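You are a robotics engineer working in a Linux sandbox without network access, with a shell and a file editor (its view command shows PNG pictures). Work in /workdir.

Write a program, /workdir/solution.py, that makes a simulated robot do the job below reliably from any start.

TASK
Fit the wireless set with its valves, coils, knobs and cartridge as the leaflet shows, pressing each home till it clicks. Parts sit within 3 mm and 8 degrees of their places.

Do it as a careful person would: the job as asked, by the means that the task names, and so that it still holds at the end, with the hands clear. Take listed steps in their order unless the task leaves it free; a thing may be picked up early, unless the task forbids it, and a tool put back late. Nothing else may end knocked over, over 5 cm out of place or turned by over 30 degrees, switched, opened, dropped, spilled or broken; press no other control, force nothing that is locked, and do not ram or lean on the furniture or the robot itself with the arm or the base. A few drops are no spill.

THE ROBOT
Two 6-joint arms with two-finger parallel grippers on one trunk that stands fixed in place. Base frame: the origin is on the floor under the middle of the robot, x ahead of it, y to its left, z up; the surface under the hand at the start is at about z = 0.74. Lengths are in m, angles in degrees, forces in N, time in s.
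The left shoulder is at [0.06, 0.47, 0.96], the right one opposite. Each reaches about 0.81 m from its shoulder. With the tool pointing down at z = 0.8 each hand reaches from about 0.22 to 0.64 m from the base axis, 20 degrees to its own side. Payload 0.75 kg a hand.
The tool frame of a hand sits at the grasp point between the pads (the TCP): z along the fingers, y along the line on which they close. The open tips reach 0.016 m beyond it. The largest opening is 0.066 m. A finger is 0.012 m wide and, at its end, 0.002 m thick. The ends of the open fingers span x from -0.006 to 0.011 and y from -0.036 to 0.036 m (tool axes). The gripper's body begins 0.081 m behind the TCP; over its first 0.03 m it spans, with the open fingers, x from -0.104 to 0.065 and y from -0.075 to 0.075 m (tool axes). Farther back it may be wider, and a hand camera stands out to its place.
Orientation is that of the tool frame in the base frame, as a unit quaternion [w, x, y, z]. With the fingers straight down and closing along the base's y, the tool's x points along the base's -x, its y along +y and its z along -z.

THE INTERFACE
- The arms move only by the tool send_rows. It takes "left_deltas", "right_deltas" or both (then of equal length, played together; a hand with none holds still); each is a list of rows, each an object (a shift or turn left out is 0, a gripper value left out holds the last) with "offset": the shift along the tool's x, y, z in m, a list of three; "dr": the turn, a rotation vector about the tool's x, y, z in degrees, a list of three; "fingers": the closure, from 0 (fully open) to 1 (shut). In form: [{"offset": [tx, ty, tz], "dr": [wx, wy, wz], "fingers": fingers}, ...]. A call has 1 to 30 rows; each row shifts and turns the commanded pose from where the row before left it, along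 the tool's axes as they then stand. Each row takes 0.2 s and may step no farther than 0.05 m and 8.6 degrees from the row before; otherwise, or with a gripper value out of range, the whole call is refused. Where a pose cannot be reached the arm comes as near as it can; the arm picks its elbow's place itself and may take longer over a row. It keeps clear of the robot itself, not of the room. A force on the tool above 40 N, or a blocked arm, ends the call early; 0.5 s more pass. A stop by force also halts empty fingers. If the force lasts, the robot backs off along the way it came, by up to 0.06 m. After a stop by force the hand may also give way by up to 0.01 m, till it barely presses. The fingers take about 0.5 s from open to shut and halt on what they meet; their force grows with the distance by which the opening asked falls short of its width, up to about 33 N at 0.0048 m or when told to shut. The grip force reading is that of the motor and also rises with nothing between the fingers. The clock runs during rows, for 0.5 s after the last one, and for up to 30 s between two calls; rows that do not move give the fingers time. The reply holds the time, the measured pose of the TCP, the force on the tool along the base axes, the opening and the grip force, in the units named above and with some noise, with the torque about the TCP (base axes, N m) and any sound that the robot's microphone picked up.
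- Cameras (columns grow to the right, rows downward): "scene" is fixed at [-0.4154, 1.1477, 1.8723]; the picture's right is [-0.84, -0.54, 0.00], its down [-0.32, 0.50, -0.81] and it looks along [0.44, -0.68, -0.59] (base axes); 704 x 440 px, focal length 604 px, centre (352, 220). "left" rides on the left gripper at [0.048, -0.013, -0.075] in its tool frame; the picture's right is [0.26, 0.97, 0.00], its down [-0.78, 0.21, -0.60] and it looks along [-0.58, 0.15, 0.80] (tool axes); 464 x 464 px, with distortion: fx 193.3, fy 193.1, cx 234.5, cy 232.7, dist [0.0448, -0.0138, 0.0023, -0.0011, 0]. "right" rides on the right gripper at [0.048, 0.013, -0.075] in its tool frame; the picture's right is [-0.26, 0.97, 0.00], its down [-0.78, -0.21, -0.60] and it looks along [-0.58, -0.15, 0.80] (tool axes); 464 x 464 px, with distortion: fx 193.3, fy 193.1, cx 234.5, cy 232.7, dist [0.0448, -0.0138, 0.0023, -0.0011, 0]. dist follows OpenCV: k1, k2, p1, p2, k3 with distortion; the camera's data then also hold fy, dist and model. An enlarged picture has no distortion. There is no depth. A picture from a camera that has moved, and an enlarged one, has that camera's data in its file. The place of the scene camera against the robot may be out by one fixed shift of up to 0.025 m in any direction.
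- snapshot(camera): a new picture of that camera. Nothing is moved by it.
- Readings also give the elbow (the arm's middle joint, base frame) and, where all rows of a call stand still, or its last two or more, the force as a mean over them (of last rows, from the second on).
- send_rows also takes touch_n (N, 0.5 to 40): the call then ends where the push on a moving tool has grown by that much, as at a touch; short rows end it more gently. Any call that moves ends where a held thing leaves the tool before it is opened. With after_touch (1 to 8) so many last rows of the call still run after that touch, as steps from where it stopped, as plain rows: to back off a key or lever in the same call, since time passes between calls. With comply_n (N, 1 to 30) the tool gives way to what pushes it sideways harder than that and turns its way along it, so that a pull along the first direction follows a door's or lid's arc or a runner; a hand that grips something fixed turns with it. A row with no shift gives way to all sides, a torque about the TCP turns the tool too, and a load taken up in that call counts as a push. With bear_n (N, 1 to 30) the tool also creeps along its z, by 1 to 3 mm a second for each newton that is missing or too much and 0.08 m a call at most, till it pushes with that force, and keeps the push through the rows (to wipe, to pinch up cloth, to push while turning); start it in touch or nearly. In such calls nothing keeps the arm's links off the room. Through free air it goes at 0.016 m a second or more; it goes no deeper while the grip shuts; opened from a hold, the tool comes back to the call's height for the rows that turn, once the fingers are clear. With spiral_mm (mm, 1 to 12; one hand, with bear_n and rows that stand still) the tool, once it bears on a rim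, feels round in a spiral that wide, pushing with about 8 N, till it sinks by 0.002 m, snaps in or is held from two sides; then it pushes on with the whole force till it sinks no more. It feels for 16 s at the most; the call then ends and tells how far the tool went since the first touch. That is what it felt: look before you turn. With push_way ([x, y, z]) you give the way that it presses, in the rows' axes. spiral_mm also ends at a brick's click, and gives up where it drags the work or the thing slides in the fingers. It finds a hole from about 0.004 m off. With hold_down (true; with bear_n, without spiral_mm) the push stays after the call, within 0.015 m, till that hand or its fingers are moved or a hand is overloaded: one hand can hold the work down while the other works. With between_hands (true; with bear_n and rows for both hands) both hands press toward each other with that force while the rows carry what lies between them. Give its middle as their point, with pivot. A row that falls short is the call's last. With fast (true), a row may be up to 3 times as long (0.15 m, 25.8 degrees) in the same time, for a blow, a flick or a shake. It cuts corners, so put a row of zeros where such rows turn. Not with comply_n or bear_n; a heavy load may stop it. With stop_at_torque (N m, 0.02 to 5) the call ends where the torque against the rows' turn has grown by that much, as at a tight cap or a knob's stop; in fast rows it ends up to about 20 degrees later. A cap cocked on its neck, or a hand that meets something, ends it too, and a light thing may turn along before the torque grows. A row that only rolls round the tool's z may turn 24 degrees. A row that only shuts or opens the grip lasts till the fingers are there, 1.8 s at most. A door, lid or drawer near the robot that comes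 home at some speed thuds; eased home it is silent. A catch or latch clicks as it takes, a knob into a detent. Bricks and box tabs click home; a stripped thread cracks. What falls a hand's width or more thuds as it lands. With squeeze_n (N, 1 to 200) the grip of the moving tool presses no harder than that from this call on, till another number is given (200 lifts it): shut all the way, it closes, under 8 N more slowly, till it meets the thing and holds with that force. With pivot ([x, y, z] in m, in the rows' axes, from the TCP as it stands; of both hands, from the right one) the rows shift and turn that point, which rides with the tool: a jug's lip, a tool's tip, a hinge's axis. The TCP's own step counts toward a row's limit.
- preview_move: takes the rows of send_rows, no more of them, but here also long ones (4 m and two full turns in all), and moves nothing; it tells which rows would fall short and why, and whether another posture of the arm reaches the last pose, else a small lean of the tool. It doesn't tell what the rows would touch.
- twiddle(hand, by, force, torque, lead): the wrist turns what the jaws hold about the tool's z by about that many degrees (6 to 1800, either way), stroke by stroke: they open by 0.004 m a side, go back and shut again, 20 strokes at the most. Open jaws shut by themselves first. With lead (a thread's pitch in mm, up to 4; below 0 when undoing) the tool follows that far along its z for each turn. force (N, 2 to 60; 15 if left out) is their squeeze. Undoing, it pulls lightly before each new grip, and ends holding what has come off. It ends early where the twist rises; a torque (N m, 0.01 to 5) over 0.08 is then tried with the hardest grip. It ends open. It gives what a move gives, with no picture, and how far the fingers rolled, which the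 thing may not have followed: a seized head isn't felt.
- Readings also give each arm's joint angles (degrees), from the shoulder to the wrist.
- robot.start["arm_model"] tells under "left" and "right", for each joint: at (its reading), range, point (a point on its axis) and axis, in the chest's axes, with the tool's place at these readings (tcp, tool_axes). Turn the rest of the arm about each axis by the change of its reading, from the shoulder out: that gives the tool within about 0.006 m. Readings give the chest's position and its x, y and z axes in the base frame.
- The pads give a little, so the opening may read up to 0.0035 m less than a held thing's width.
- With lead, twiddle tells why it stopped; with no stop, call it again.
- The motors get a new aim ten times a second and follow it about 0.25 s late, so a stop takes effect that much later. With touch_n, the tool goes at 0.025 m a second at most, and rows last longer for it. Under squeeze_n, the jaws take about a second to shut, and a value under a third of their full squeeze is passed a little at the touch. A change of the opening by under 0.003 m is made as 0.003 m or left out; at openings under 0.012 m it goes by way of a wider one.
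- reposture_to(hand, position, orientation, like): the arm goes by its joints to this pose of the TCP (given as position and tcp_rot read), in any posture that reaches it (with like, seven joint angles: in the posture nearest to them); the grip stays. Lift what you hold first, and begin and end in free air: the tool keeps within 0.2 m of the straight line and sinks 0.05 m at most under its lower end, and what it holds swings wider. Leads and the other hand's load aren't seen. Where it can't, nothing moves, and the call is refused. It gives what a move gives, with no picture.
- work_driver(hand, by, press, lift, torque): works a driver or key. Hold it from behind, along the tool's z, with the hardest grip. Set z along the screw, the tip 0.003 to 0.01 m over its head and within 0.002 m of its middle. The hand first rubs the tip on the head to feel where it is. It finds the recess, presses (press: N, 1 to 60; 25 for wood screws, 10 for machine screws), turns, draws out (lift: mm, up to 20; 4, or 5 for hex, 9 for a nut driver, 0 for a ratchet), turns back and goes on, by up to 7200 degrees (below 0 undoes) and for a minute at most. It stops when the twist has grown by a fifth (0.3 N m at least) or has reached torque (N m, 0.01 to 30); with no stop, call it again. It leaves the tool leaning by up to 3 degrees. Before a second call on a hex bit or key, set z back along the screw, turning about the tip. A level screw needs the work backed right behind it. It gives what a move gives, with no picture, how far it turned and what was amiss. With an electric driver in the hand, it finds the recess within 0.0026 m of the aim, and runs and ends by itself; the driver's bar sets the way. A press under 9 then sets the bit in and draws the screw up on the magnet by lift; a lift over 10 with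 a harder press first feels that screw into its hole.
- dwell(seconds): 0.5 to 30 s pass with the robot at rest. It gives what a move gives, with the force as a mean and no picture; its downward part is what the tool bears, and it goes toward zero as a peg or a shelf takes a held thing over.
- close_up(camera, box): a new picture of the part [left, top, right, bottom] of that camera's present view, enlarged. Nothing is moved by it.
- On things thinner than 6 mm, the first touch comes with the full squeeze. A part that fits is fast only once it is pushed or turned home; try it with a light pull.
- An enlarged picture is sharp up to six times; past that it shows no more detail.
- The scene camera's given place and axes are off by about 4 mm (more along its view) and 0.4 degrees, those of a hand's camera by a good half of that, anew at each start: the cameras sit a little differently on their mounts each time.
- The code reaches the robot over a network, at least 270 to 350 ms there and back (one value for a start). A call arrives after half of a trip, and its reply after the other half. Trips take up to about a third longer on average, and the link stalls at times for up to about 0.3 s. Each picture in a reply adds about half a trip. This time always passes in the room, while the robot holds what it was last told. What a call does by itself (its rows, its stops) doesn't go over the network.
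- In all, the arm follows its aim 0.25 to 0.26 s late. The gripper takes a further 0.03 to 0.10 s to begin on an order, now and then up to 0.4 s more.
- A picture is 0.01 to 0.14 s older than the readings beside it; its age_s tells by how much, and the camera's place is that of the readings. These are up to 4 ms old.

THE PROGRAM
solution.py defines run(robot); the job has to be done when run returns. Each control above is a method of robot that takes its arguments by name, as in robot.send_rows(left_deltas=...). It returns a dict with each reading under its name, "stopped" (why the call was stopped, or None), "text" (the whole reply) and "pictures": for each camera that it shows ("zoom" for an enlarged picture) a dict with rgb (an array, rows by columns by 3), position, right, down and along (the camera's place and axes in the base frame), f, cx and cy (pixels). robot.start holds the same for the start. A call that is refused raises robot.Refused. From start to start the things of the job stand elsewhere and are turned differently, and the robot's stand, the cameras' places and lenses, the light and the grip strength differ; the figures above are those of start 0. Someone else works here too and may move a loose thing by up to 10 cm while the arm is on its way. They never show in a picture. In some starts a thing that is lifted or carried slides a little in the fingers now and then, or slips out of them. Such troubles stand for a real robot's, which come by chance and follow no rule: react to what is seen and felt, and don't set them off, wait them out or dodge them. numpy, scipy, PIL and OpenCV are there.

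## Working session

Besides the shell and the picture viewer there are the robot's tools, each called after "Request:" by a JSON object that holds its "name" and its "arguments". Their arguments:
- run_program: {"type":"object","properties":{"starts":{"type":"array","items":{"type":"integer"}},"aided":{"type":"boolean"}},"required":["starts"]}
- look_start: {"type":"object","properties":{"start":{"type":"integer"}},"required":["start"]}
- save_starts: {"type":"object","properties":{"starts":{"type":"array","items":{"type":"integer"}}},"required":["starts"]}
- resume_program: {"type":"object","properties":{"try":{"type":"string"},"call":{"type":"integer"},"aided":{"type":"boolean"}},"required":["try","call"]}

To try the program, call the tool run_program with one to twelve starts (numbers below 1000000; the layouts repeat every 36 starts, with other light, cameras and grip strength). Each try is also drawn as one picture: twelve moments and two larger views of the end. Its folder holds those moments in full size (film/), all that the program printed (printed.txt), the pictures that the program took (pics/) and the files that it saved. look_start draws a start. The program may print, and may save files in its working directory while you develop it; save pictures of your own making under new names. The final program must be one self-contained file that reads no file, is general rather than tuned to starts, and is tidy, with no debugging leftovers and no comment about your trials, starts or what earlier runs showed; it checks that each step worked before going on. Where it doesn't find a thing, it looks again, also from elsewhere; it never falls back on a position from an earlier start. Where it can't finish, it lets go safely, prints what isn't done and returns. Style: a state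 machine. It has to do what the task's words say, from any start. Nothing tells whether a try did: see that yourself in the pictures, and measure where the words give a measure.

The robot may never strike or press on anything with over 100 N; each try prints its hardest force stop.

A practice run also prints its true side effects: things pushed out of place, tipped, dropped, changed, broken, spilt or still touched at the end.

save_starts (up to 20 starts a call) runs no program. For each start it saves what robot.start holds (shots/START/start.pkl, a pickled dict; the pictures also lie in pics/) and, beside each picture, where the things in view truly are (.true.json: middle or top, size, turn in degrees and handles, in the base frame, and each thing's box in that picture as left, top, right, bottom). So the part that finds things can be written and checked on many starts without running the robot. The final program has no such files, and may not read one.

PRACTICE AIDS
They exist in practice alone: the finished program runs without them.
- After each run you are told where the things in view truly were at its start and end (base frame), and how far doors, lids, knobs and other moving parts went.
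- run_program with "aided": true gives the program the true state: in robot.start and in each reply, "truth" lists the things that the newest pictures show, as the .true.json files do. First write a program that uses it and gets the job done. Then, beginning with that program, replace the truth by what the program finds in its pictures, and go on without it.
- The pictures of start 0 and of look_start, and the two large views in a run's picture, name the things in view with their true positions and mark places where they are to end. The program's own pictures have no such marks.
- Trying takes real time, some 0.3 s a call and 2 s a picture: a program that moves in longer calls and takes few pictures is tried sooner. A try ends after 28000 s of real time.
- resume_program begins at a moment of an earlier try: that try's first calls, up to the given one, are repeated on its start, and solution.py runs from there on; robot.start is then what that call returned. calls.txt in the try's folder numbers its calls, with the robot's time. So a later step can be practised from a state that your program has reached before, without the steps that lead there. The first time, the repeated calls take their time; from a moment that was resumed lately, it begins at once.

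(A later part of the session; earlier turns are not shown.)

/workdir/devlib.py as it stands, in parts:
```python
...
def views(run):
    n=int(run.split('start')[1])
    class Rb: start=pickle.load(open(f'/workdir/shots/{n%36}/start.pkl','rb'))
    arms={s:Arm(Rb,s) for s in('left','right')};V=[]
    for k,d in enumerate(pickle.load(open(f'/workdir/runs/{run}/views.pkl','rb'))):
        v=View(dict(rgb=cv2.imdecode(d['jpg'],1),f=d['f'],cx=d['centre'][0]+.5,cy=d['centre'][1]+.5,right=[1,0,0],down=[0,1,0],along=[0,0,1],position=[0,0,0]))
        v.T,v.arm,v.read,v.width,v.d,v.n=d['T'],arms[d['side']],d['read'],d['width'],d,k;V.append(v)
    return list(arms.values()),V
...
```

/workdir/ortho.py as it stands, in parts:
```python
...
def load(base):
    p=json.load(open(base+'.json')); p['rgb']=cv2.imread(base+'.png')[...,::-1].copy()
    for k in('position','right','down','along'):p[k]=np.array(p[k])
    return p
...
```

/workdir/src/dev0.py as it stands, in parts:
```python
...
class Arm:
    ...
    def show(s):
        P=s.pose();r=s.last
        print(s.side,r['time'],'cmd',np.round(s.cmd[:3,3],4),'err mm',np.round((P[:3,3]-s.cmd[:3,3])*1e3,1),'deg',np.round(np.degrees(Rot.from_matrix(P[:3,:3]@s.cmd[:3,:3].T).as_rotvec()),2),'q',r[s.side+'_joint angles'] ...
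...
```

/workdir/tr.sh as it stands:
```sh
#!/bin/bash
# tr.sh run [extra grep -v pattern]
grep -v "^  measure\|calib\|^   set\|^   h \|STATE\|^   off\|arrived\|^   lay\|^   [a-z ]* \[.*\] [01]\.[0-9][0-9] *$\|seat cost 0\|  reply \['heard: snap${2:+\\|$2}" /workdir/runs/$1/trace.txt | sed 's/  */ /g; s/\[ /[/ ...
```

Request:
{"name": "run_program", "arguments": {"starts": [2,4,5,6,8,12,15,24]}}

```text
start 2: the program ran to its end; ended at 1529 s after 984 calls; force stops 0; side effects: none; picture: runs/035_start2/film.png
truly, at the start (base frame, m): wireless set middle [0.49, -0.154, 0.782], turned 177.0 degrees; radio valve middle [0.367, -0.448, 0.758], turned 111.0 degrees; radio valve middle [0.331, -0.389, 0.758], turned 71.0 degrees; radio valve middle [0.432, -0.327, 0.758], turned -180.0 degrees; red coil middle [0.347, 0.101, 0.749], turned -141.0 degrees; green coil middle [0.616, -0.011, 0.749], turned -110.0 degrees; tuning knob middle [0.31, 0.24, 0.751], turned -35.0 degrees; tuning knob middle [0.451, 0.088, 0.751], turned -104.0 degrees; yellow cartridge middle [0.57, -0.333, 0.746], turned 108.0 degrees; coil block middle [0.545, 0.164, 0.752], turned -90.0 degrees; cartridge rest middle [0.431, -0.446, 0.746], turned -90.0 degrees
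truly, at the end (base frame, m): wireless set middle [0.49, -0.154, 0.782], turned 177.0 degrees; radio valve middle [0.358, -0.197, 0.857], turned 177.0 degrees; radio valve middle [0.432, -0.202, 0.858], turned -93.0 degrees; radio valve middle [0.507, -0.205, 0.857], turned -93.0 degrees; red coil middle [0.64, -0.206, 0.847], turned 180.0 degrees; green coil middle [0.591, -0.204, 0.847], turned -2.0 degrees; tuning knob middle [0.597, -0.114, 0.821], turned 58.0 degrees; tuning knob middle [0.387, -0.103, 0.821], turned 86.0 degrees; yellow cartridge middle [0.493, -0.109, 0.816], turned -3.0 degrees; cartridge rest middle [0.431, -0.446, 0.746], turned -89.0 degrees; wooden key middle [0.395, 0.643, 0.747], turned -85.0 degrees

start 4: the program ran to its end; ended at 1521 s after 1035 calls; force stops 3, the hardest at 40 N; side effects: none; picture: runs/035_start4/film.png
truly, at the start (base frame, m): wireless set middle [0.359, -0.089, 0.782], turned 91.0 degrees; radio valve middle [0.453, -0.584, 0.758], turned 135.0 degrees; radio valve middle [0.366, -0.486, 0.758], turned -134.0 degrees; radio valve middle [0.574, -0.228, 0.758], turned 113.0 degrees; red coil middle [0.503, 0.339, 0.749], turned 33.0 degrees; green coil middle [0.541, -0.066, 0.749], turned -119.0 degrees; tuning knob middle [0.603, 0.194, 0.751], turned 136.0 degrees; tuning knob middle [0.547, 0.063, 0.751], turned 94.0 degrees; yellow cartridge middle [0.347, -0.336, 0.746], turned 19.0 degrees; coil block middle [0.495, 0.214, 0.752], turned -90.0 degrees; cartridge rest middle [0.38, -0.396, 0.746], turned -90.0 degrees; valve block middle [0.49, -0.431, 0.752], turned -90.0 degrees; leaflet middle [0.751, -0.071, 0.873], turned -90.0 degrees
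truly, at the end (base frame, m): wireless set middle [0.347, -0.096, 0.782], turned 95.0 degrees; radio valve middle [0.286, 0.03, 0.857], turned -85.0 degrees; radio valve middle [0.3, -0.12, 0.857], turned -175.0 degrees; radio valve middle [0.294, -0.045, 0.857], turned -85.0 degrees; red coil middle [0.315, -0.251, 0.847], turned 94.0 degrees; green coil middle [0.311, -0.202, 0.847], turned -87.0 degrees; tuning knob middle [0.401, -0.197, 0.821], turned 143.0 degrees; tuning knob middle [0.383, 0.012, 0.821], turned 4.0 degrees; yellow cartridge middle [0.392, -0.094, 0.816], turned -85.0 degrees; cartridge rest middle [0.38, -0.396, 0.746], turned -90.0 degrees; valve block middle [0.49, -0.431, 0.752], turned -90.0 degrees

start 5: the program ran to its end; ended at 1974 s after 1345 calls; force stops 0; side effects: none; picture: runs/035_start5/film.png
truly, at the start (base frame, m): wireless set middle [0.416, -0.092, 0.782], turned 176.0 degrees; radio valve middle [0.292, -0.288, 0.758], turned 115.0 degrees; radio valve middle [0.414, -0.381, 0.758], turned -27.0 degrees; radio valve middle [0.405, -0.527, 0.757], turned -166.0 degrees; red coil middle [0.378, 0.34, 0.749], turned -97.0 degrees; green coil middle [0.509, 0.244, 0.749], turned -3.0 degrees; tuning knob middle [0.325, 0.196, 0.751], turned -54.0 degrees; tuning knob middle [0.567, 0.138, 0.751], turned 108.0 degrees; yellow cartridge middle [0.554, -0.381, 0.746], turned -115.0 degrees; coil block middle [0.427, 0.194, 0.752], turned -88.0 degrees; cartridge rest middle [0.374, -0.345, 0.746], turned -93.0 degrees; valve block middle [0.473, -0.419, 0.752], turned -88.0 degrees
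truly, at the end (base frame, m): wireless set middle [0.416, -0.092, 0.782], turned 176.0 degrees; radio valve middle [0.432, -0.144, 0.858], turned 176.0 degrees; radio valve middle [0.284, -0.132, 0.857], turned -94.0 degrees; radio valve middle [0.358, -0.14, 0.858], turned 86.0 degrees; red coil middle [0.565, -0.148, 0.847], turned 175.0 degrees; green coil middle [0.516, -0.145, 0.847], turned 177.0 degrees; tuning knob middle [0.315, -0.04, 0.821], turned -95.0 degrees; tuning knob middle [0.524, -0.055, 0.821], turned 131.0 degrees; yellow cartridge middle [0.42, -0.048, 0.816], turned -4.0 degrees; cartridge rest middle [0.374, -0.345, 0.746], turned -93.0 degrees; valve block middle [0.479, -0.417, 0.752], turned -89.0 degrees

start 6: the program ran to its end; ended at 1241 s after 894 calls; force stops 0; side effects: none; picture: runs/035_start6/film.png
truly, at the start (base frame, m): wireless set middle [0.414, 0.049, 0.782], turned 1.0 degrees; radio valve middle [0.401, -0.279, 0.758], turned -67.0 degrees; radio valve middle [0.314, -0.38, 0.757], turned -88.0 degrees; radio valve middle [0.607, -0.254, 0.758], turned -143.0 degrees; red coil middle [0.418, 0.383, 0.749], turned -170.0 degrees; green coil middle [0.628, 0.231, 0.749], turned 68.0 degrees; tuning knob middle [0.323, 0.226, 0.751], turned -103.0 degrees; tuning knob middle [0.653, 0.307, 0.751], turned 163.0 degrees; yellow cartridge middle [0.485, -0.184, 0.746], turned -93.0 degrees; cartridge rest middle [0.381, -0.346, 0.746], turned -90.0 degrees; valve block middle [0.518, -0.342, 0.752], turned -99.0 degrees; coil block middle [0.563, 0.279, 0.752], turned -92.0 degrees
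truly, at the end (base frame, m): wireless set middle [0.414, 0.049, 0.782], turned 1.0 degrees; radio valve middle [0.393, 0.099, 0.857], turned -89.0 degrees; radio valve middle [0.468, 0.1, 0.857], turned -179.0 degrees; radio valve middle [0.544, 0.099, 0.858], turned 91.0 degrees; red coil middle [0.261, 0.091, 0.847], turned -180.0 degrees; green coil middle [0.31, 0.092, 0.847], turned 179.0 degrees; tuning knob middle [0.309, 0.002, 0.821], turned -89.0 degrees; tuning knob middle [0.519, 0.006, 0.821], turned 137.0 degrees; yellow cartridge middle [0.414, 0.004, 0.816], turned -179.0 degrees; cartridge rest middle [0.381, -0.346, 0.746], turned -90.0 degrees

start 8: the program ran to its end; ended at 1966 s after 1198 calls; force stops 0; side effects: none; picture: runs/035_start8/film.png
truly, at the start (base frame, m): wireless set middle [0.44, -0.046, 0.782], turned -90.0 degrees; radio valve middle [0.412, -0.513, 0.758], turned -128.0 degrees; radio valve middle [0.282, -0.211, 0.758], turned 41.0 degrees; radio valve middle [0.385, -0.437, 0.758], turned 102.0 degrees; red coil middle [0.365, 0.394, 0.749], turned 173.0 degrees; green coil middle [0.597, 0.008, 0.749], turned 15.0 degrees; tuning knob middle [0.388, 0.212, 0.751], turned 81.0 degrees; tuning knob middle [0.393, 0.304, 0.751], turned -5.0 degrees; yellow cartridge middle [0.586, -0.298, 0.746], turned -178.0 degrees; coil block middle [0.495, 0.264, 0.752], turned -90.0 degrees; cartridge rest middle [0.38, -0.346, 0.746], turned -90.0 degrees; valve block middle [0.485, -0.373, 0.752], turned -93.0 degrees
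truly, at the end (base frame, m): wireless set middle [0.433, -0.009, 0.782], turned -84.0 degrees; radio valve middle [0.489, -0.058, 0.857], turned -174.0 degrees; radio valve middle [0.48, 0.016, 0.858], turned -174.0 degrees; radio valve middle [0.497, -0.131, 0.858], turned -84.0 degrees; red coil middle [0.461, 0.147, 0.847], turned 96.0 degrees; green coil middle [0.467, 0.098, 0.847], turned 96.0 degrees; tuning knob middle [0.399, -0.118, 0.821], turned 21.0 degrees; tuning knob middle [0.377, 0.091, 0.821], turned -24.0 degrees; yellow cartridge middle [0.388, -0.014, 0.816], turned 96.0 degrees; cartridge rest middle [0.38, -0.346, 0.746], turned -90.0 degrees; valve block middle [0.485, -0.373, 0.752], turned -93.0 degrees

start 12: the program ran to its end; ended at 1209 s after 828 calls; force stops 0; side effects: none; picture: runs/035_start12/film.png
truly, at the start (base frame, m): wireless set middle [0.48, -0.095, 0.782], turned -87.0 degrees; radio valve middle [0.342, -0.444, 0.758], turned 91.0 degrees; radio valve middle [0.328, -0.322, 0.758], turned 133.0 degrees; radio valve middle [0.607, -0.486, 0.763], turned -24.0 degrees; red coil middle [0.56, 0.119, 0.774], turned 93.0 degrees; green coil middle [0.437, 0.335, 0.749], turned 15.0 degrees; tuning knob middle [0.337, 0.26, 0.751], turned -169.0 degrees; tuning knob middle [0.449, 0.188, 0.751], turned -47.0 degrees; yellow cartridge middle [0.7, -0.362, 0.746], turned 75.0 degrees; cartridge rest middle [0.43, -0.396, 0.746], turned -90.0 degrees; valve block middle [0.525, -0.438, 0.752], turned -85.0 degrees; coil block middle [0.585, 0.225, 0.752], turned -93.0 degrees
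truly, at the end (base frame, m): wireless set middle [0.48, -0.095, 0.782], turned -87.0 degrees; radio valve middle [0.529, -0.072, 0.857], turned -177.0 degrees; radio valve middle [0.533, -0.147, 0.858], turned -87.0 degrees; radio valve middle [0.536, -0.223, 0.857], turned 3.0 degrees; red coil middle [0.518, 0.059, 0.847], turned 93.0 degrees; green coil middle [0.52, 0.01, 0.847], turned 92.0 degrees; tuning knob middle [0.44, -0.202, 0.821], turned 93.0 degrees; tuning knob middle [0.43, 0.008, 0.821], turned -118.0 degrees; yellow cartridge middle [0.435, -0.099, 0.816], turned 93.0 degrees; cartridge rest middle [0.43, -0.396, 0.746], turned -90.0 degrees; valve block middle [0.524, -0.438, 0.752], turned -85.0 degrees

start 15: the program ran to its end; ended at 1922 s after 856 calls; force stops 0; side effects: none; picture: runs/035_start15/film.png
truly, at the start (base frame, m): wireless set middle [0.472, -0.003, 0.782], turned -179.0 degrees; radio valve middle [0.695, -0.456, 0.758], turned -12.0 degrees; radio valve middle [0.562, -0.229, 0.758], turned 148.0 degrees; radio valve middle [0.539, -0.344, 0.758], turned 119.0 degrees; red coil middle [0.44, 0.185, 0.749], turned -56.0 degrees; green coil middle [0.618, 0.295, 0.749], turned -64.0 degrees; tuning knob middle [0.637, 0.187, 0.751], turned -112.0 degrees; tuning knob middle [0.312, 0.179, 0.751], turned -126.0 degrees; yellow cartridge middle [0.354, -0.275, 0.746], turned -142.0 degrees; cartridge rest middle [0.43, -0.346, 0.746], turned -90.0 degrees; coil block middle [0.545, 0.264, 0.752], turned -90.0 degrees; valve block middle [0.597, -0.418, 0.752], turned -101.0 degrees
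truly, at the end (base frame, m): wireless set middle [0.472, -0.003, 0.782], turned -179.0 degrees; radio valve middle [0.695, -0.456, 0.758], turned -12.0 degrees; radio valve middle [0.562, -0.229, 0.758], turned 148.0 degrees; radio valve middle [0.539, -0.344, 0.758], turned 119.0 degrees; red coil middle [0.29, 0.193, 0.749], turned -120.0 degrees; green coil middle [0.618, 0.295, 0.749], turned -64.0 degrees; tuning knob middle [0.576, 0.044, 0.821], turned -134.0 degrees; tuning knob middle [0.366, 0.04, 0.821], turned 61.0 degrees; cartridge rest middle [0.43, -0.346, 0.746], turned -90.0 degrees
Giving up: the right arm was stopped: out of reach.
Not done: a red coil is not pressed home.
Not done: a green coil is not pressed home.
Not done: a valve is not pressed home.
Not done: a valve is not pressed home.
Not done: a valve is not pressed home.

start 24: the program ran to its end; ended at 2252 s after 1011 calls; force stops 3, the hardest at 45 N; side effects: none; picture: runs/035_start24/film.png
truly, at the start (base frame, m): wireless set middle [0.442, -0.029, 0.782], turned 88.0 degrees; radio valve middle [0.377, -0.347, 0.765], turned -178.0 degrees; radio valve middle [0.666, -0.362, 0.758], turned 1.0 degrees; radio valve middle [0.326, -0.408, 0.758], turned 156.0 degrees; red coil middle [0.392, 0.229, 0.749], turned 112.0 degrees; green coil middle [0.591, 0.323, 0.749], turned -8.0 degrees; tuning knob middle [0.254, 0.286, 0.751], turned 169.0 degrees; tuning knob middle [0.363, 0.375, 0.751], turned -83.0 degrees; yellow cartridge middle [0.284, -0.101, 0.746], turned 113.0 degrees; cartridge rest middle [0.395, -0.361, 0.746], turned -123.0 degrees; coil block middle [0.509, 0.286, 0.752], turned -79.0 degrees; valve block middle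 [0.6, -0.367, 0.752], turned -95.0 degrees
truly, at the end (base frame, m): wireless set middle [0.442, -0.029, 0.782], turned 88.0 degrees; radio valve middle [0.377, -0.347, 0.765], turned -178.0 degrees; radio valve middle [0.666, -0.362, 0.758], turned 1.0 degrees; radio valve middle [0.326, -0.408, 0.758], turned 156.0 degrees; red coil middle [0.39, -0.179, 0.847], turned 88.0 degrees; green coil middle [0.341, 0.276, 0.764], turned 160.0 degrees; tuning knob middle [0.491, 0.074, 0.821], turned -2.0 degrees; tuning knob middle [0.482, -0.136, 0.821], turned -32.0 degrees; yellow cartridge middle [0.487, -0.03, 0.816], turned -92.0 degrees; cartridge rest middle [0.395, -0.361, 0.746], turned -123.0 degrees; coil block middle [0.509, 0.285, 0.752], turned -80.0 degrees
Giving up: a call was refused: row 1 steps farther than a row can; nothing moved.
Giving up: a call was refused: row 1 steps farther than a row can; nothing moved.
Giving up: a call was refused: row 1 steps farther than a row can; nothing moved.
Giving up: a call was refused: row 1 steps farther than a row can; nothing moved.
Not done: a green coil is not pressed home.
Not done: a valve is not pressed home.
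Not done: a valve is not pressed home.
Not done: a valve is not pressed home.
```

```bash
cd /workdir; ./sm.py 035
```

```text
035_start2  Creeep×4(z1.6 m0.81 no)P(z3.4 m0.77 no) Kleeep !left arm cannot reach there!_ Kreppp*SSS >Kl_ Kreepp* Rrep* ~Gl~S ~Gl~ ~Gl~S >Gl !fingers missed green coil! >Gl >Gl_ Grep* Vreepp*(z1.7 m0.15) Vreepp* Vreepp* I(z2.6 m0.46)(z0.5 m0.49) cpu219 | 
035_start4  Crep* Klepp* Kleepp* >Gr_ Grep*SSS Rl !set is not where it was!L !set is not where it was!L !set is not where it was!L_ Rl[thud] !left arm was stopped:  22 (left hand): held thing left tool; commanded!S >Rr_ Rreepp* Vrepp* Vreepp*(z2.8 m0.46) >Vr_ Vreppep×5(z7.9 m0.05 no)P(z5.6 m0.48 no)(z7.7 m0.48 no)P(z3.8 m0.52 no)(z5.6 m0.62 no)P(z4.6 m0.54 no)(z3.8 m0.62 no) Vr !right arm was stopped:  7 (right hand): force on tool passed its limit!×3eepp* I(z6.4 m0.53)(z4.8 m0.60)(z5.8 m0.57) cpu177 | 
035_start5  Cr Crepp* Klepp* Kl Klepp* >Rl_ >Gl_ Greep* >Rl_ Rr !set is not where it was!L !set is not where it was!L !set is not where it was!L_ Rr !set is not where it was!L !set is not where it was!L !set is not where it was!L_ Rr !set is not where it was!L !set is not where it was!L !set is not where it was!L_ Rr !set is not where it was!L !set is not where it was!L !set is not where it was!L_ >Rr_ Rr !set is not where it was!L !set is not where it was!L !set is not where it was!L_ Rr !set is not where it was!L !set is not where it was!L !set is not where it was!L_ >Rr_ Rr !set is not where it was!Le×4ppp* Vreepp* Vreepp* ~Vr~S >Vr_ Vreepp*(z6.3 m0.59) I(z5. m0.59) cpu228 | 
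035_start6  Cr !cartridge has moved! Cr Crepe×4p* Klep* Klep* Rlepp* >Gl_ Gleep* Vreep* >Vr_ Vre×4ppepp* >Vr_ >Vr_ Vlepp* I(z3.5 m0.51) cpu141 | 
035_start8  Cre×4* Klep* Klepp* Rleeep* ~Gl~S ~Gl~S ~Gl~S ~Gr~S ~Gr~S ~Gr~S ~Gr~S ~Gl~ !left arm was stopped:  24 (left hand): arm was blocked (hand on someth! ~Gl~S ~Gl~S ~Gl~S ~Gl~S ~Gl~S ~Gl~S ~Gl~S ~Gl~S >Gl_ Glep* Vreepepeep* Vreeppeppeppep×4* Vrepep×4*(z3.4 m0.22) I(z3.3 m0.47) cpu184 | 
035_start12  Crep* Kle* >Kl_ Krepp* Gle*SSS Rleep* Vreepp* Vrepepeepepeep*(z2.3 m0.39) >Vr_ Vreepp*(z4.1 m0.57) I(z3.8 m0.60) cpu175 | 
035_start15  Cre* Kl Klepp* Klep* >Rl_ Rr !right arm was stopped: out of reach! >Rl_ >Rl_ Rr !right arm was stopped: out of reach!×4 cpu196 | Giving up: the right arm was stopped: out of reach. / Not done: a red coil is not pressed home. / Not done: a green coil is not pressed home. / Not done: a valve is not pressed home. / Not done: a valve is not pressed home. / Not done: a valve is not pressed home.
035_start24  Crepp(z2.7 m0.50 no)P(z4.4 m0.72 no) Klepp* Kl Kl Kl Klepp* Rle* >Gl_ Gl !left arm was stopped:  6 (left hand): held thing left tool; commanded !S Gl[thud] !left arm was stopped:  13 (left hand): held thing left tool; commanded!S >Gl_ Gl[thud] !left arm was stopped:  6 (left hand): held thing left tool; commanded !SSS >Gl !left arm was stopped:  3 (left hand): force on tool passed its limit a! >GlSSS Gl !left arm was stopped:  4 (left hand): force on tool passed its limit a! >GlSSS GlSS GlSS >GlSS GlSS >GlSS >GlSS GlSS GlSS >Gl !left arm was stopped:  3 (left hand): force on tool passed its limit a! GlSS >GlSS GlS >Gl !left arm was stopped: out of reach! >Gl !left arm was stopped: out of reach! >Gl !left arm was stopped: out of reach! >Gl !a call was refused: row 5 steps farther than a row can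; nothing moved! >Gl !a call was refused: row 1 steps farther than a row can; nothing moved! >Gl !a call was refused: row 1 steps farther than a row can; nothing moved! >Gl !a call was refused: row 1 steps farther than a row can; nothing moved! >Gl !a call was refused: row 1 steps farther than a row can; nothing moved! >Gl !a call was refused: row 1 steps farther than a row can; nothing moved! >Gl !a call was refused: row 1 steps farther than a row can; nothing moved! >Gl !a call was refused: row 1 steps farther than a row can; nothing moved! >Gl !a call was refused: row 1 steps farther than a row can; nothing moved! >Gl !a call was refused: row 1 steps farther than a row can; nothing moved! >Gl !a call was refused: row 1 steps farther than a row can; nothing moved! >Gl !a call was refused: row 1 steps farther than a row can; nothing moved! >Gl !a call was refused: row 1 steps farther than a row can; nothing moved! >Gl !a call was refused: row 1 steps farther than a row can; nothing moved! >Gl !a call was refused: row 1 steps farther than a row can; nothing moved! >Gl !a call was refused: row 1 steps farther than a row can; nothing moved! >Gl !a call was refused: row 1 steps farther than a row can; nothing moved! >Gl !a call was refused: row 1 steps farther than a row can; nothing moved! >Gl !a call was refused: row 1 steps farther than a row can; nothing moved! >Gl !a call was refused: row 1 steps farther than a row can; nothing moved! >Gl !a call was refused: row 1 steps farther than a row can; nothing moved! >Gl !a call was refused: row 1 steps farther than a row can; nothing moved! >Gl !a call was refused: row 1 steps farther than a row can; nothing moved! >Gl !a call was refused: row 1 steps farther than a row can; nothing moved! >Gl !a call was refused: row 1 steps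 farther than a row can; nothing moved! >Gl !a call was refused: row 1 steps farther than a row can; nothing moved! >Gl !a call was refused: row 1 steps farther than a row can; nothing moved! >Gl !a call was refused: row 1 steps farther than a row can; nothing moved! >Gl !a call was refused: row 1 steps farther than a row can; nothing moved!×4 cpu926 | Giving up: a call was refused: row 1 steps farther than a row can; nothing moved. / Giving up: a call was refused: row 1 steps farther than a row can; nothing moved. / Giving up: a call was refused: row 1 steps farther than a row can; nothing moved. / Giving up: a call was refused: row 1 steps farther than a row can; nothing moved. / Not done: a green coil is not pressed home. / Not done: a valve is not pressed home. / Not done: a valve is not pressed home. / Not done: a valve is not pressed home.
```

```bash
cd /workdir && ./tr.sh 035_start2 "press [0-9]" | head -120
```

```text
bounds [227.5 927.5 -747.5 500. ] 
MOVE cartridge right 0.8 [565.5 -338.1 743.3] 
 grip right 0.3 opening 29 tilt 15 True
at grip [0.8 -1.2 1.6 0.2 0.6 0.1] [-9.6 -0.7 3.5]
width 10.6 11.0
held 59 [-0.4 -3.4 -0.6 0.2 0.1 -0.5] merit 0.73
held 60 [0.3 -0. -0.4 -0.2 1.6 0.6] merit 0.70
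 ENTRY cartridge 1 [1.1 -0.1 -0.9] aside [1.3 -0.2] [1.3 -0.2] bias [0. 0. 0.]
 ENTRY cartridge 2 [-1.4 -0. -0.2] aside [-1.3 -0. ] [-1.3 -0. ] bias [-0.1 0.1 -0.6]
 ENTRY cartridge 3 [0.9 -0.1 -0.1] aside [1. -0.1] [1. -0.1] bias [-0.1 0.1 -0.3]
 PRESSED height 3.8 tilt 0.4 slid 0.4 False
 PRESSED height 1.6 tilt 2.3 slid 0.4 False
 PRESSED height 1.0 tilt 3.2 slid 2.0 False
 PRESSED height 0.8 tilt 4.6 slid 5.8 False
 CHECK cartridge 90 [-0.9 0. 1.6 0.1 -0.2 -0.5] merit 0.81 clicked False
 CHECK cartridge 92 [-0.1 -0.2 3.4 0. -0.1 -0.7] merit 0.77 clicked False
 PUSHED height -3.6 True
 CHECK cartridge 94 [0.1 -0. 1.5 0. 0.2 -0.2] merit 0.75 clicked True
MOVE knob left 0.4 [447.5 85.5 747.8] 
 grip left 0.9 opening 48 tilt 28 True
at grip [-0.7 -1.6 0.7 0.1 -0.3 0.1] [-9. 5.7 3.3]
width 29.0 30.5
held 98 [-1.7 -2. 0.3 0.9 -0.5 1.6] merit 0.82
held 99 [0.1 0. 0.1 -0. 0.4 -0.1] merit 0.89
 ENTRY knob 1 [2.6 0.3 2.1] aside [4.2 -1.8] [4.2 -1.8] bias [0. 0. 0.]
 ENTRY knob 2 [-0.8 1.6 -0.2] aside [-0.9 1.8] [-0.9 1.8] bias [-1. 1.3 1.2]
 ENTRY knob 3 [-1.1 0.8 0.3] aside [-0.9 0.5] [-0.9 0.5] bias [-0.3 0.4 0.4]
held 124 [-2.9 1.5 -8.1 -6. -15.4 -10.9] merit 0.38
 PRESSED height 13.0 tilt 15.1 slid 8.7 False
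held 127 [-0.5 -1.3 2.5 2.4 -19.4 10.4] merit 0.81
TROUBLE the left arm cannot reach there
 seat cost inf
held 128 [-0.1 0. 2.4 -0.2 1.7 0.1] merit 0.57
MOVE knob right 0.0 [355.4 20.2 752.7] 
 grip right 0.0 opening 48 tilt 10 True
at grip [-0.3 1. 0.2 0.3 -0.7 -0.4] [0.3 1.6 3.3]
width 29.9 30.5
held 139 [-0.2 -1.4 -0.6 -0.2 0.5 -0.1] merit 0.80
held 140 [0. -0. 0. 0. 0.1 0.1] merit 0.90
 ENTRY knob 1 [-0.5 0.3 -1.8] aside [-1.5 -0.6] [-1.5 -0.6] bias [0. 0. 0.]
 PRESSED height 7.0 tilt 0.4 slid 0.0 False
 PRESSED height 2.4 tilt 0.9 slid 0.1 False
 PRESSED height 0.7 tilt 1.3 slid 0.1 False
 PRESSED height -0.7 tilt 1.5 slid 0.3 True
 CHECK knob 158 [0.2 0.1 0.6 -0. -0.3 -1.7] merit 0.82 clicked True
MOVE knob left 2.2 [310.7 236.6 750.5] transfer
 grip left 2.2 opening 48 tilt 44 True
at grip [0.1 0.2 -1. -0. 0.2 0.7] [-3.1 4.3 3. ]
width 29.3 30.5
held 187 [-0.2 0.5 -0.2 -0.1 0.1 -0.2] merit 0.84
held 188 [-0. 0. 1. 0.9 2.5 -1.3] merit 0.73
MOVE knob right 0.1 [279.2 54.9 751. ] 
 grip right 0.1 opening 48 tilt 20 True
at grip [1.1 0.3 -0.2 -0.1 0.8 0. ] [-4.7 -8.3 2.5]
width 29.2 30.5
held 199 [1. -1.5 0.2 -0.4 0.5 -0.1] merit 0.83
held 200 [0. -0. -0.1 0.1 -0.2 0.1] merit 0.78
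 ENTRY knob 1 [-1.3 2.2 0.6] aside [-0.8 2.5] [-0.8 2.5] bias [0. 0. 0.]
 ENTRY knob 2 [-0.3 -0.3 -3.3] aside [-3. -1.9] [-3. -1.9] bias [-0.3 -0.2 0.3]
 PRESSED height 7.3 tilt 0.8 slid 0.1 False
 PRESSED height 1.0 tilt 1.2 slid 0.1 False
 PRESSED height -1.1 tilt 1.2 slid 0.1 True
 CHECK knob 222 [-0.3 0. -0.4 0.2 -0.4 0.4] merit 0.76 clicked True
MOVE red coil right 0.7 [353. 87.1 748. ] 
 grip right 1.1 opening 66 tilt 31 True
at grip [-0.6 2.2 0.4 -0.5 -0.2 0.4] [-3.3 -10.9 2.7]
width 50.6 52.0
held 232 [0.2 -0.2 0.5 0.5 -0. 0.7] merit 0.49
held 233 [1.1 -3.1 1.3 8.1 -0.5 -12.6] merit 0.52
held 236 [0.9 -4.9 0. 10.3 1.3 -19. ] merit 0.75
 ENTRY red coil 1 [-0.4 -0.2 -5.3] aside [-9.9 1.3] [-9.9 1.3] bias [0. 0. 0.]
 PRESSED height 2.1 tilt 1.1 slid 0.4 False
 PRESSED height 0.7 tilt 0.8 slid 0.2 True
 CHECK red coil 248 [0.9 0.2 0.9 0.5 -0. 2. ] merit 0.77 clicked True
MOVE green coil left 6.1 [617.7 -19.8 747.9] drag [-65.8 23.9 0. ]
 on handle [-0.6 0.7 -0.6] [-5. 8.1 5.1]
 drawn [7.4 -6.1 -6.7]
 stray 259 green coil [591.3 -66.8 817.5] [598.9 -56. 813.9] tilt 35 merit 0.21
 stray 260 green coil [616. -17.1 751.8] [623.7 -33.8 745.8] tilt 106 merit 0.45
MOVE green coil left 8.0 [623.7 -33.8 745.8] drag [-65.8 23.9 0. ]
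MOVE green coil left 6.7 [611.3 -43.7 744.8] drag [-53.6 45. 0. ]
 on handle [1.8 0.9 -0.2] [-7.6 9.3 4.1]
 drawn [6.8 -6. -7. ]
 stray 271 green coil [594.4 3.5 751.2] [603.4 14. 750.2] tilt 66 merit 0.75
MOVE green coil left 3.4 [603.4 14. 750.2] transfer
 grip left 3.4 opening 34 tilt 44 True
at grip [21. 4.2 -10.8 -3.1 4.9 0.4] [5.2 -4.7 17.9]
width 0.0 16.0
TROUBLE the fingers missed the green coil
MOVE green coil left 3.4 [590.2 -6.7 764.1] transfer
MOVE green coil left 3.4 [597.2 57. 745.4] transfer
 grip left 3.1 opening 34 tilt 31 True
at grip [-5.5 0.1 -4.8 -0.1 -1. -0. ] [-1.2 3. 7.6]
width 14.0 16.0
held 295 [2.9 1.5 -1.8 -1.4 0.4 -0.6] merit 0.70
held 296 [0.2 0.1 -0.1 -0.6 -0.1 -1.1] merit 0.69
MOVE green coil right 0.9 [408.8 49.8 746.4] 
 grip right 0.8 opening 66 tilt 31 True
at grip [-0. 1. 0.7 -0.6 -0.4 0.6] [-3.5 -9.3 3.4]
width 52.9 52.0
held 303 [-0.2 -0. 0.3 0.2 0.3 0.2] merit 0.81
held 304 [0. -0.1 -0.1 0.1 0.1 -0. ] merit 0.78
 ENTRY green coil 1 [-1.1 -0.4 -5.9] aside [-11. 1.6] [-11. 1.6] bias [0. 0. 0.]
 PRESSED height 2.1 tilt 1.7 slid 0.5 False
 PRESSED height 0.8 tilt 0.6 slid 0.9 True
 CHECK green coil 318 [0.6 -0.1 1.3 -0.3 -0.2 0.6] merit 0.71 clicked True
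MOVE valve right 0.8 [426.9 -331.7 757.9] 
 grip right 0.8 opening 56 tilt 16 True
at grip [-0.3 -0.4 -0.5 -0.9 0.2 -0.5] [-6.1 -4.1 2.5]
width 35.8 38.0
held 328 [-0.1 -0.8 -0.8 0.4 -0.2 0.8] merit 0.84
held 329 [-0.2 0.4 -1.5 0. -0.1 -0.1] merit 0.60
 ENTRY valve 1 [1. 1.2 1.4] aside [1.1 3.7] [1.2 7.6] bias [0. 0. 0.]
 ENTRY valve 2 [0.2 -1.1 0.2] aside [0.2 -0.8] [0.3 3.2] bias [-0. -1.5 0.8]
 PRESSED height 7.3 tilt 1.1 slid 0.3 False
 PRESSED height 5.7 tilt 1.2 slid 0.4 False
 PRESSED height 1.2 tilt 2.6 slid 0.8 True
 CHECK valve 351 [0. -0. 1.7 0.2 0.1 0. ] merit 0.15 clicked True
MOVE valve right 1.4 [363.5 -450.6 760.6] 
 grip right 1.5 opening 46 tilt 34 True
```

```bash
cd /workdir && grep -n "TROUBLE" -B3 runs/035_start5/trace.txt | grep -v STATE | head -24 | cut -c1-200; cat devlib.py; grep -n "TROUBLE" -B3 runs/035_start4/trace.txt | grep -v STATE | head -12 | cut -c1-200
```

```text
438-held 218 [ 0.   0.1  0.  -0.1  0.2  0.5] merit 0.85
440-   set 219 [-1.8 -0.2 -0.3 -0.2  0.1 -0.1] 0.39 12
441:TROUBLE the set is not where it was
--
450-held 223 [-0.1 -0.1  0.   0.4 -0.2 -0.3] merit 0.81
452-   set 224 [-17.   10.7  15.6   1.5  -0.5   1. ] 0.12 25
453:TROUBLE the set is not where it was
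--
462-held 228 [-0.1  0.  -0.1 -0.1  0.1  0.1] merit 0.84
464-   set 229 [-0.8  0.2  0.3  0.  -0.   0.1] 0.29 9
465:TROUBLE the set is not where it was
--
518-held 257 [-0.2  0.2  0.4 -0.1 -0.5  1. ] merit 0.83
520-   set 258 [-0.1 -0.4  0.3 -0.2 -0.  -0.1] 0.91 40
521:TROUBLE the set is not where it was
--
530-held 262 [ 0.1 -0.1 -0.5  0.3  0.7 -1. ] merit 0.79
532-   set 263 [ 0.  0.  0.  0.  0. -0.] 0.00 0
533:TROUBLE the set is not where it was
--
542-held 267 [-0.1 -0.   0.2  0.2 -0.5 -0.2] merit 0.78
544-   set 268 [0. 0. 0. 0. 0. 0.] 0.00 0
545:TROUBLE the set is not where it was
--
import sys,pickle,glob,json
sys.path.insert(0,'/workdir/src')
import numpy as np
np.set_printoptions(precision=3,suppress=True,linewidth=170)
for _f in sorted(glob.glob('/workdir/src/[a-h]_*.py')): exec(compile(open(_f).read(),_f,'exec'))
def draw(view,shape,T,others=(),scale=2,im=None):
    if im is None: im=cv2.resize(view.rgb,None,fx=scale,fy=scale,interpolation=cv2.INTER_CUBIC)
    e=Edges(view,shape,T,others)
    if len(e.points)<2: return im
    at,sure=e.search(T,2.5);p=e.pixels(T)
    for a,b,s in zip(p,at,sure):
        ok=s>.3 and np.linalg.norm(a-b)<1.5
        x,y=((a+.5)*scale).astype(int)
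        im[max(y-1,0):y+1,max(x-1,0):x+1]=(0,255,255) if ok else (255,0,255)
    return im
def tile(ims,cols,out='/workdir/v/m.png',labels=None):
    h=max(i.shape[0] for i in ims);w=max(i.shape[1] for i in ims);W=np.zeros((h*((len(ims)+cols-1)//cols),w*cols,3),'u1')
    for k,i in enumerate(ims):
        i=np.ascontiguousarray(i)
        if labels: cv2.putText(i,str(labels[k]),(4,16),0,.5,(255,255,0),1,cv2.LINE_AA)
        W[h*(k//cols):h*(k//cols)+i.shape[0],w*(k%cols):w*(k%cols)+i.shape[1]]=i
    cv2.imwrite(out,W[...,::-1])
def log(run): return pickle.load(open(f'/workdir/runs/{run}/log.pkl','rb'))
def tool_pose(r,s): return pose(Rotation.from_quat(np.roll(r[s+'_tcp_rot'],-1)).as_matrix(),r[s+'_position'])
def truth(n):
    th=[]
    for f in sorted(glob.glob(f'/workdir/shots/{n%36}/pics/*.true.json')):
        for t in json.load(open(f))['things']:
            if not any(t['name']==u['name'] and np.allclose(t['centre'],u['centre'],atol=.003) for u in th): th.append(t)
    return th
def views(run):
    n=int(run.split('start')[1])
    class Rb: start=pickle.load(open(f'/workdir/shots/{n%36}/start.pkl','rb'))
    arms={s:Arm(Rb,s) for s in('left','right')};V=[]
    for k,d in enumerate(pickle.load(open(f'/workdir/runs/{run}/views.pkl','rb'))):
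        v=View(dict(rgb=cv2.imdecode(d['jpg'],1),f=d['f'],cx=d['centre'][0]+.5,cy=d['centre'][1]+.5,right=[1,0,0],down=[0,1,0],along=[0,0,1],position=[0,0,0]))
        v.T,v.arm,v.read,v.width,v.d,v.n=d['T'],arms[d['side']],d['read'],d['width'],d,k;V.append(v)
    return list(arms.values()),V
def hand(v): return (gripper_shape(v.width),v.T@inverse(v.arm.nominal_mount@from_step(v.d['errors'][6:])))
365-held 182 [2.  0.  0.7 0.  4.8 0.2] merit 0.81
367-   set 183 [ 0.9 -6.7  1.   0.1 -0.  -0.2] 0.51 13
368:TROUBLE the set is not where it was
--
377-held 187 [ 0.2 -2.4 -0.5 -0.2  0.   0.1] merit 0.79
379-   set 188 [  4.9 -10.2  -2.1  -0.7   0.2  -0.9] 0.27 20
380:TROUBLE the set is not where it was
--
389-held 192 [-0.1 -0.4 -0.2  0.1  0.1  0. ] merit 0.80
391-   set 193 [ 2.3  0.1 -1.2  0.  -0.   0. ] 0.12 11
392:TROUBLE the set is not where it was
--
```

```bash
cd /workdir && cat > show.py <<'E'
#!/usr/bin/env python3
# show.py cols run:n,n,n run:n ...   (raw views, or overlay where there is one with prefix o)
import sys,pickle,glob,cv2,numpy as np
ims=[];lab=[]
for a in sys.argv[2:]:
    run,ns=a.split(':');L=pickle.load(open(f'/workdir/runs/{run}/views.pkl','rb'))
    for n in ns.split(','):
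        o=glob.glob(f'/workdir/runs/{run}/o{int(n):03d}_*.jpg')
        im=cv2.imread(o[0])[...,::-1] if o else cv2.imdecode(L[int(n)]['jpg'],1)
        ims.append(cv2.resize(np.ascontiguousarray(im),(400,400),interpolation=cv2.INTER_AREA));lab.append(run.split('_')[1][5:]+':'+n)
cols=int(sys.argv[1]);W=np.zeros((400*((len(ims)+cols-1)//cols),400*cols,3),'u1')
for k,i in enumerate(ims):
    cv2.putText(i,lab[k],(4,16),0,.55,(255,255,0),1,cv2.LINE_AA);W[400*(k//cols):400*(k//cols)+400,400*(k%cols):400*(k%cols)+400]=i
cv2.imwrite('/workdir/v/m.png',W[...,::-1])
E
chmod +x show.py; ./show.py 4 035_start5:219,220,258,259,263,264 035_start4:183,184
```

```text
(no output)
```

View /workdir/v/m.png

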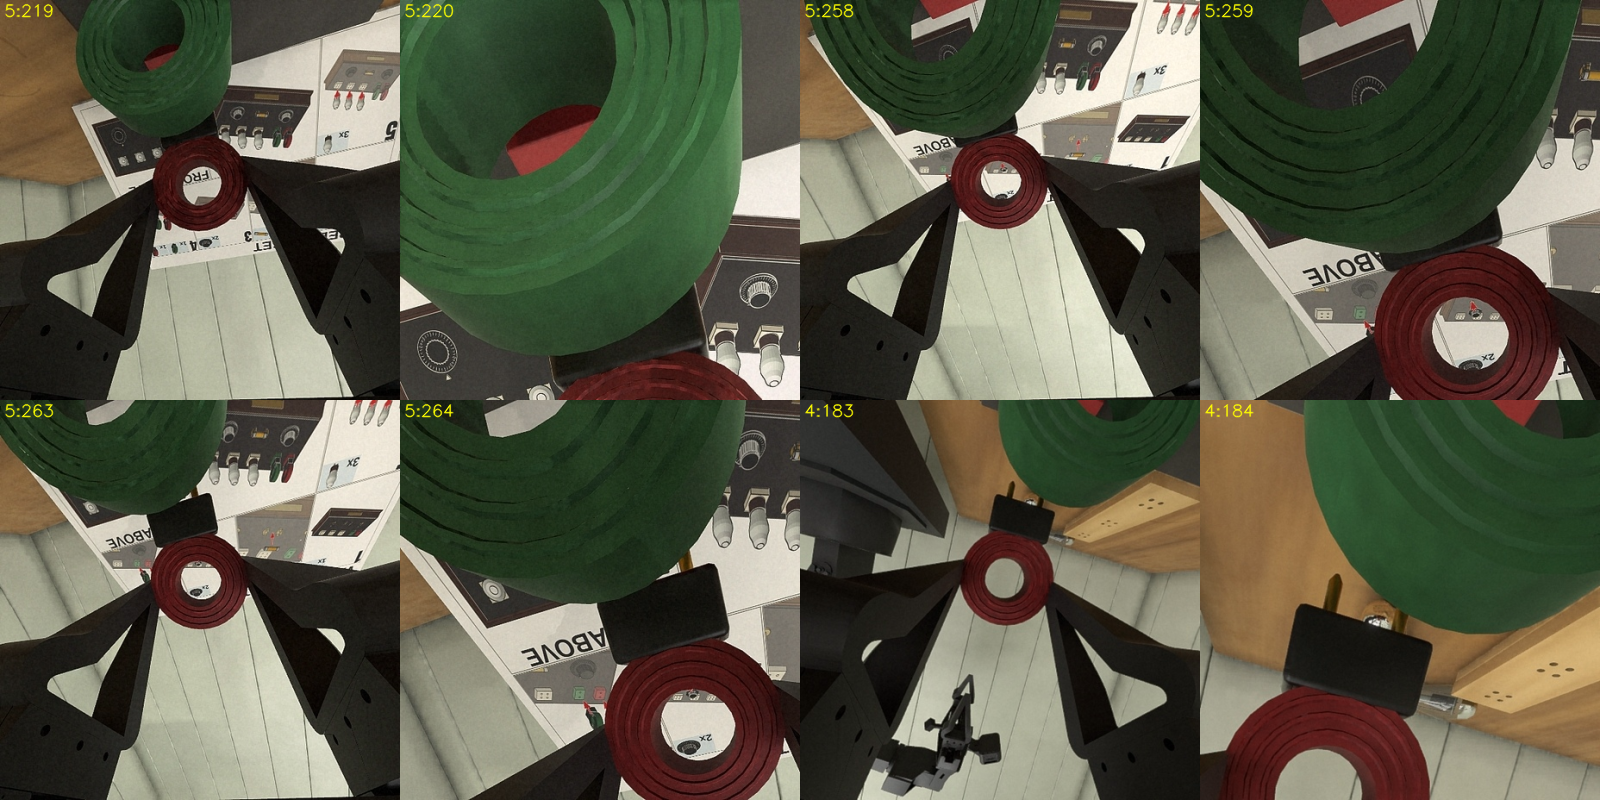

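```bash
cd /workdir && grep -n "TROUBLE" -B12 runs/035_start15/trace.txt | grep -v "measure\|calib" | sed -n 1,50p | cut -c1-330
```

```text
354-   grip right 7.0 opening 66 tilt 31 False
355-STATE approach t=710
356-   arrived [ 3.4 -4.4 -6. ]
361-   grip right 10.1 opening 66 tilt 31 True
362-STATE grasp t=733
364-  reply ["right hand out of reach, approached as far as the arm can: row 1 (row 1: the arm would meet the robot's body; short by 0.008 m and 0.0 degrees)"]
365:TROUBLE the right arm was stopped: out of reach
--
684-   grip right 6.6 opening 60 tilt 30 False
685-STATE approach t=1871
686-   arrived [-14.6   7.6   2.6]
688-   grip right 7.8 opening 66 tilt 31 True
689-STATE grasp t=1893
691-  reply ["right hand out of reach, approached as far as the arm can: row 1 (row 1: the arm would meet the robot's body; short by 0.007 m and 0.0 degrees)"]
692:TROUBLE the right arm was stopped: out of reach
693-STATE recover t=1904
694-  reply ["right hand out of reach, approached as far as the arm can: row 1 (row 1: the arm would meet the robot's body; short by 0.013 m and 0.0 degrees)"]
695:TROUBLE the right arm was stopped: out of reach
696-STATE recover t=1906
697-  reply ["right hand out of reach, approached as far as the arm can: row 1 (row 1: the arm would meet the robot's body; short by 0.013 m and 0.0 degrees)"]
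698:TROUBLE the right arm was stopped: out of reach
699-STATE recover t=1908
700-  reply ["right hand out of reach, approached as far as the arm can: row 1 (row 1: the arm would meet the robot's body; short by 0.013 m and 0.0 degrees)"]
701:TROUBLE the right arm was stopped: out of reach
```

```bash
cd /workdir && ./tr.sh 035_start24 "press [0-9]" | sed -n '/MOVE green/,$p' | head -70
```

```text
MOVE green coil left 2.1 [594.4 318.3 749.3] transfer
 grip left 2.1 opening 66 tilt 14 True
at grip [-2.4 0.2 -1.5 0.1 0.4 0.2] [2.1 -1.5 1. ]
width 52.8 52.0
held 214 [0.1 0.8 0.6 -0.1 -0.2 0.1] merit 0.81
held 215 [-0.1 1. 0. 1.5 -1.6 4.4] merit 0.56
MOVE green coil left 0.0 [584.7 443. 749.1] 
 grip left 0.0 opening 66 tilt 42 True
at grip [0.1 -0.8 -0.4 -0. -0.1 0.5] [-6.4 -1.9 3.6]
width 50.6 52.0
 reply ['stopped in row 6 (left hand): the held thing left the tool; the commanded pose is now the measured one']
TROUBLE the left arm was stopped: stopped in row 6 (left hand): the held thing left the tool; the commanded pose is now the measured one
MOVE green coil left 0.5 [585.4 443.8 749.6] 
 grip left 0.5 opening 66 tilt 41 True
at grip [0.1 1.7 1.4 0.4 -0. 0.4] [-6.3 -3. 4.1]
width 53.0 52.0
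held 237 [0.2 1.3 0.4 0.8 -0.3 -0.7] merit 0.83
 reply ['heard: thud', 'stopped in row 13 (left hand): the held thing left the tool; the commanded pose is now the measured one']
TROUBLE the left arm was stopped: stopped in row 13 (left hand): the held thing left the tool; the commanded pose is now the measured one
MOVE green coil left 2.1 [604.8 259.2 749.8] transfer
 grip left 2.1 opening 34 tilt 29 True
at grip [2.9 0.2 -0.7 0.4 0.3 0. ] [2. -0.6 2.5]
width 17.4 16.0
held 256 [2.7 -0.9 5.3 0.5 2.6 -1. ] merit 0.55
held 257 [-0.2 0.2 0.1 0.3 0.7 -1. ] merit 0.58
MOVE green coil left 0.0 [402.7 246.2 748.8] 
 grip left 0.0 opening 66 tilt 41 True
at grip [-0.3 0. 1.1 0.7 -0.7 -0.1] [-2. 3.3 3.9]
width 50.6 52.0
held 272 [0. 0.7 0.5 -0.7 0.4 -0.3] merit 0.76
 reply ['heard: thud', 'stopped in row 6 (left hand): the held thing left the tool; the commanded pose is now the measured one']
TROUBLE the left arm was stopped: stopped in row 6 (left hand): the held thing left the tool; the commanded pose is now the measured one
 stray 277 green coil [358.9 260.6 751.2] [361.8 269.2 764.1] tilt 134 merit 0.32
 stray 284 green coil [356.8 217.1 751.8] [354.8 221.8 734.2] tilt 19 merit 0.43
 stray 291 green coil [373.4 250.9 751.8] [369.9 264.5 763.3] tilt 76 merit 0.77
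MOVE green coil left 2.1 [369.9 264.5 763.3] transfer
 grip left 2.1 opening 34 tilt 44 True
 reply ['stopped in row 3 (left hand): the force on the tool passed its limit at 45 N (the readings are from after the stop); the commanded pose is now the measured one']
TROUBLE the left arm was stopped: stopped in row 3 (left hand): the force on the tool passed its limit at 45 N (the readings are from after the stop); the commanded pose 
MOVE green coil left 2.1 [367.9 263. 765.5] transfer
 stray 315 green coil [361.9 260.4 750.6] [363.6 270.5 761.6] tilt 118 merit 0.41
 stray 321 green coil [354.8 231.1 751.4] [359.2 240.2 740.4] tilt 35 merit 0.43
 stray 326 green coil [372. 252.4 751.7] [374.6 263.8 758.7] tilt 65 merit 0.51
MOVE green coil left 1.5 [374.6 263.8 758.7] 
 grip left 3.0 opening 34 tilt 46 False
 grip left 2.9 opening 34 tilt 45 True
 reply ['stopped in row 4 (left hand): the force on the tool passed its limit at 40 N (the readings are from after the stop); the commanded pose is now the measured one']
TROUBLE the left arm was stopped: stopped in row 4 (left hand): the force on the tool passed its limit at 40 N (the readings are from after the stop); the commanded pose 
MOVE green coil left 2.1 [394.1 261.8 751.4] transfer
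 stray 358 green coil [328.6 270.2 750.6] [344.4 271.3 767. ] tilt 117 merit 0.39
 stray 365 green coil [324.5 243.7 751.8] [329.8 255.7 747.6] tilt 62 merit 0.38
 stray 371 green coil [338.5 259.4 750.9] [339.6 268. 754.7] tilt 33 merit 0.64
MOVE green coil left 0.9 [339.6 268. 754.7] 
 stray 386 green coil [335.3 268. 751.2] [339.5 277.5 764.2] tilt 116 merit 0.39
 stray 393 green coil [328.3 235.9 751.1] [328.4 232.1 736.1] tilt 19 merit 0.52
MOVE green coil left 2.0 [328.4 232.1 736.1] 
 stray 404 green coil [343.3 280.1 751.5] [345.4 283.8 763.4] tilt 152 merit 0.41
 stray 410 green coil [331.7 246.6 751.7] [333.3 255.4 761.4] tilt 131 merit 0.47
MOVE green coil left 2.9 [333.3 255.4 761.4] transfer
 stray 422 green coil [335.3 269.6 751.5] [339.2 278.3 762.1] tilt 121 merit 0.36
 stray 428 green coil [329.1 238.5 751. ] [330.8 236.8 736.5] tilt 8 merit 0.55
MOVE green coil left 3.2 [330.8 236.8 736.5] 
 stray 439 green coil [338. 271.7 750.9] [340.7 280.6 759.5] tilt 133 merit 0.37
 stray 445 green coil [331.3 244.3 751.8] [323.1 236. 743.6] tilt 51 merit 0.50
MOVE green coil left 2.1 [323.1 236. 743.6] transfer
 stray 453 green coil [344.8 282. 751.5] [348.6 287.7 759. ] tilt 130 merit 0.44
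 stray 458 green coil [333.8 245.5 751.4] [330.2 235.2 768.2] tilt 137 merit 0.45
MOVE green coil left 2.2 [330.2 235.2 768.2] transfer
 stray 465 green coil [338.4 272.3 751.7] [343.8 279.8 759.5] tilt 128 merit 0.37
 stray 472 green coil [332. 244. 751.3] [332.8 241.1 738.3] tilt 6 merit 0.54
```

```bash
cd /workdir && ./show.py 4 035_start24:276,277,284,291,357,358,371,393
```

```text
(no output)
```

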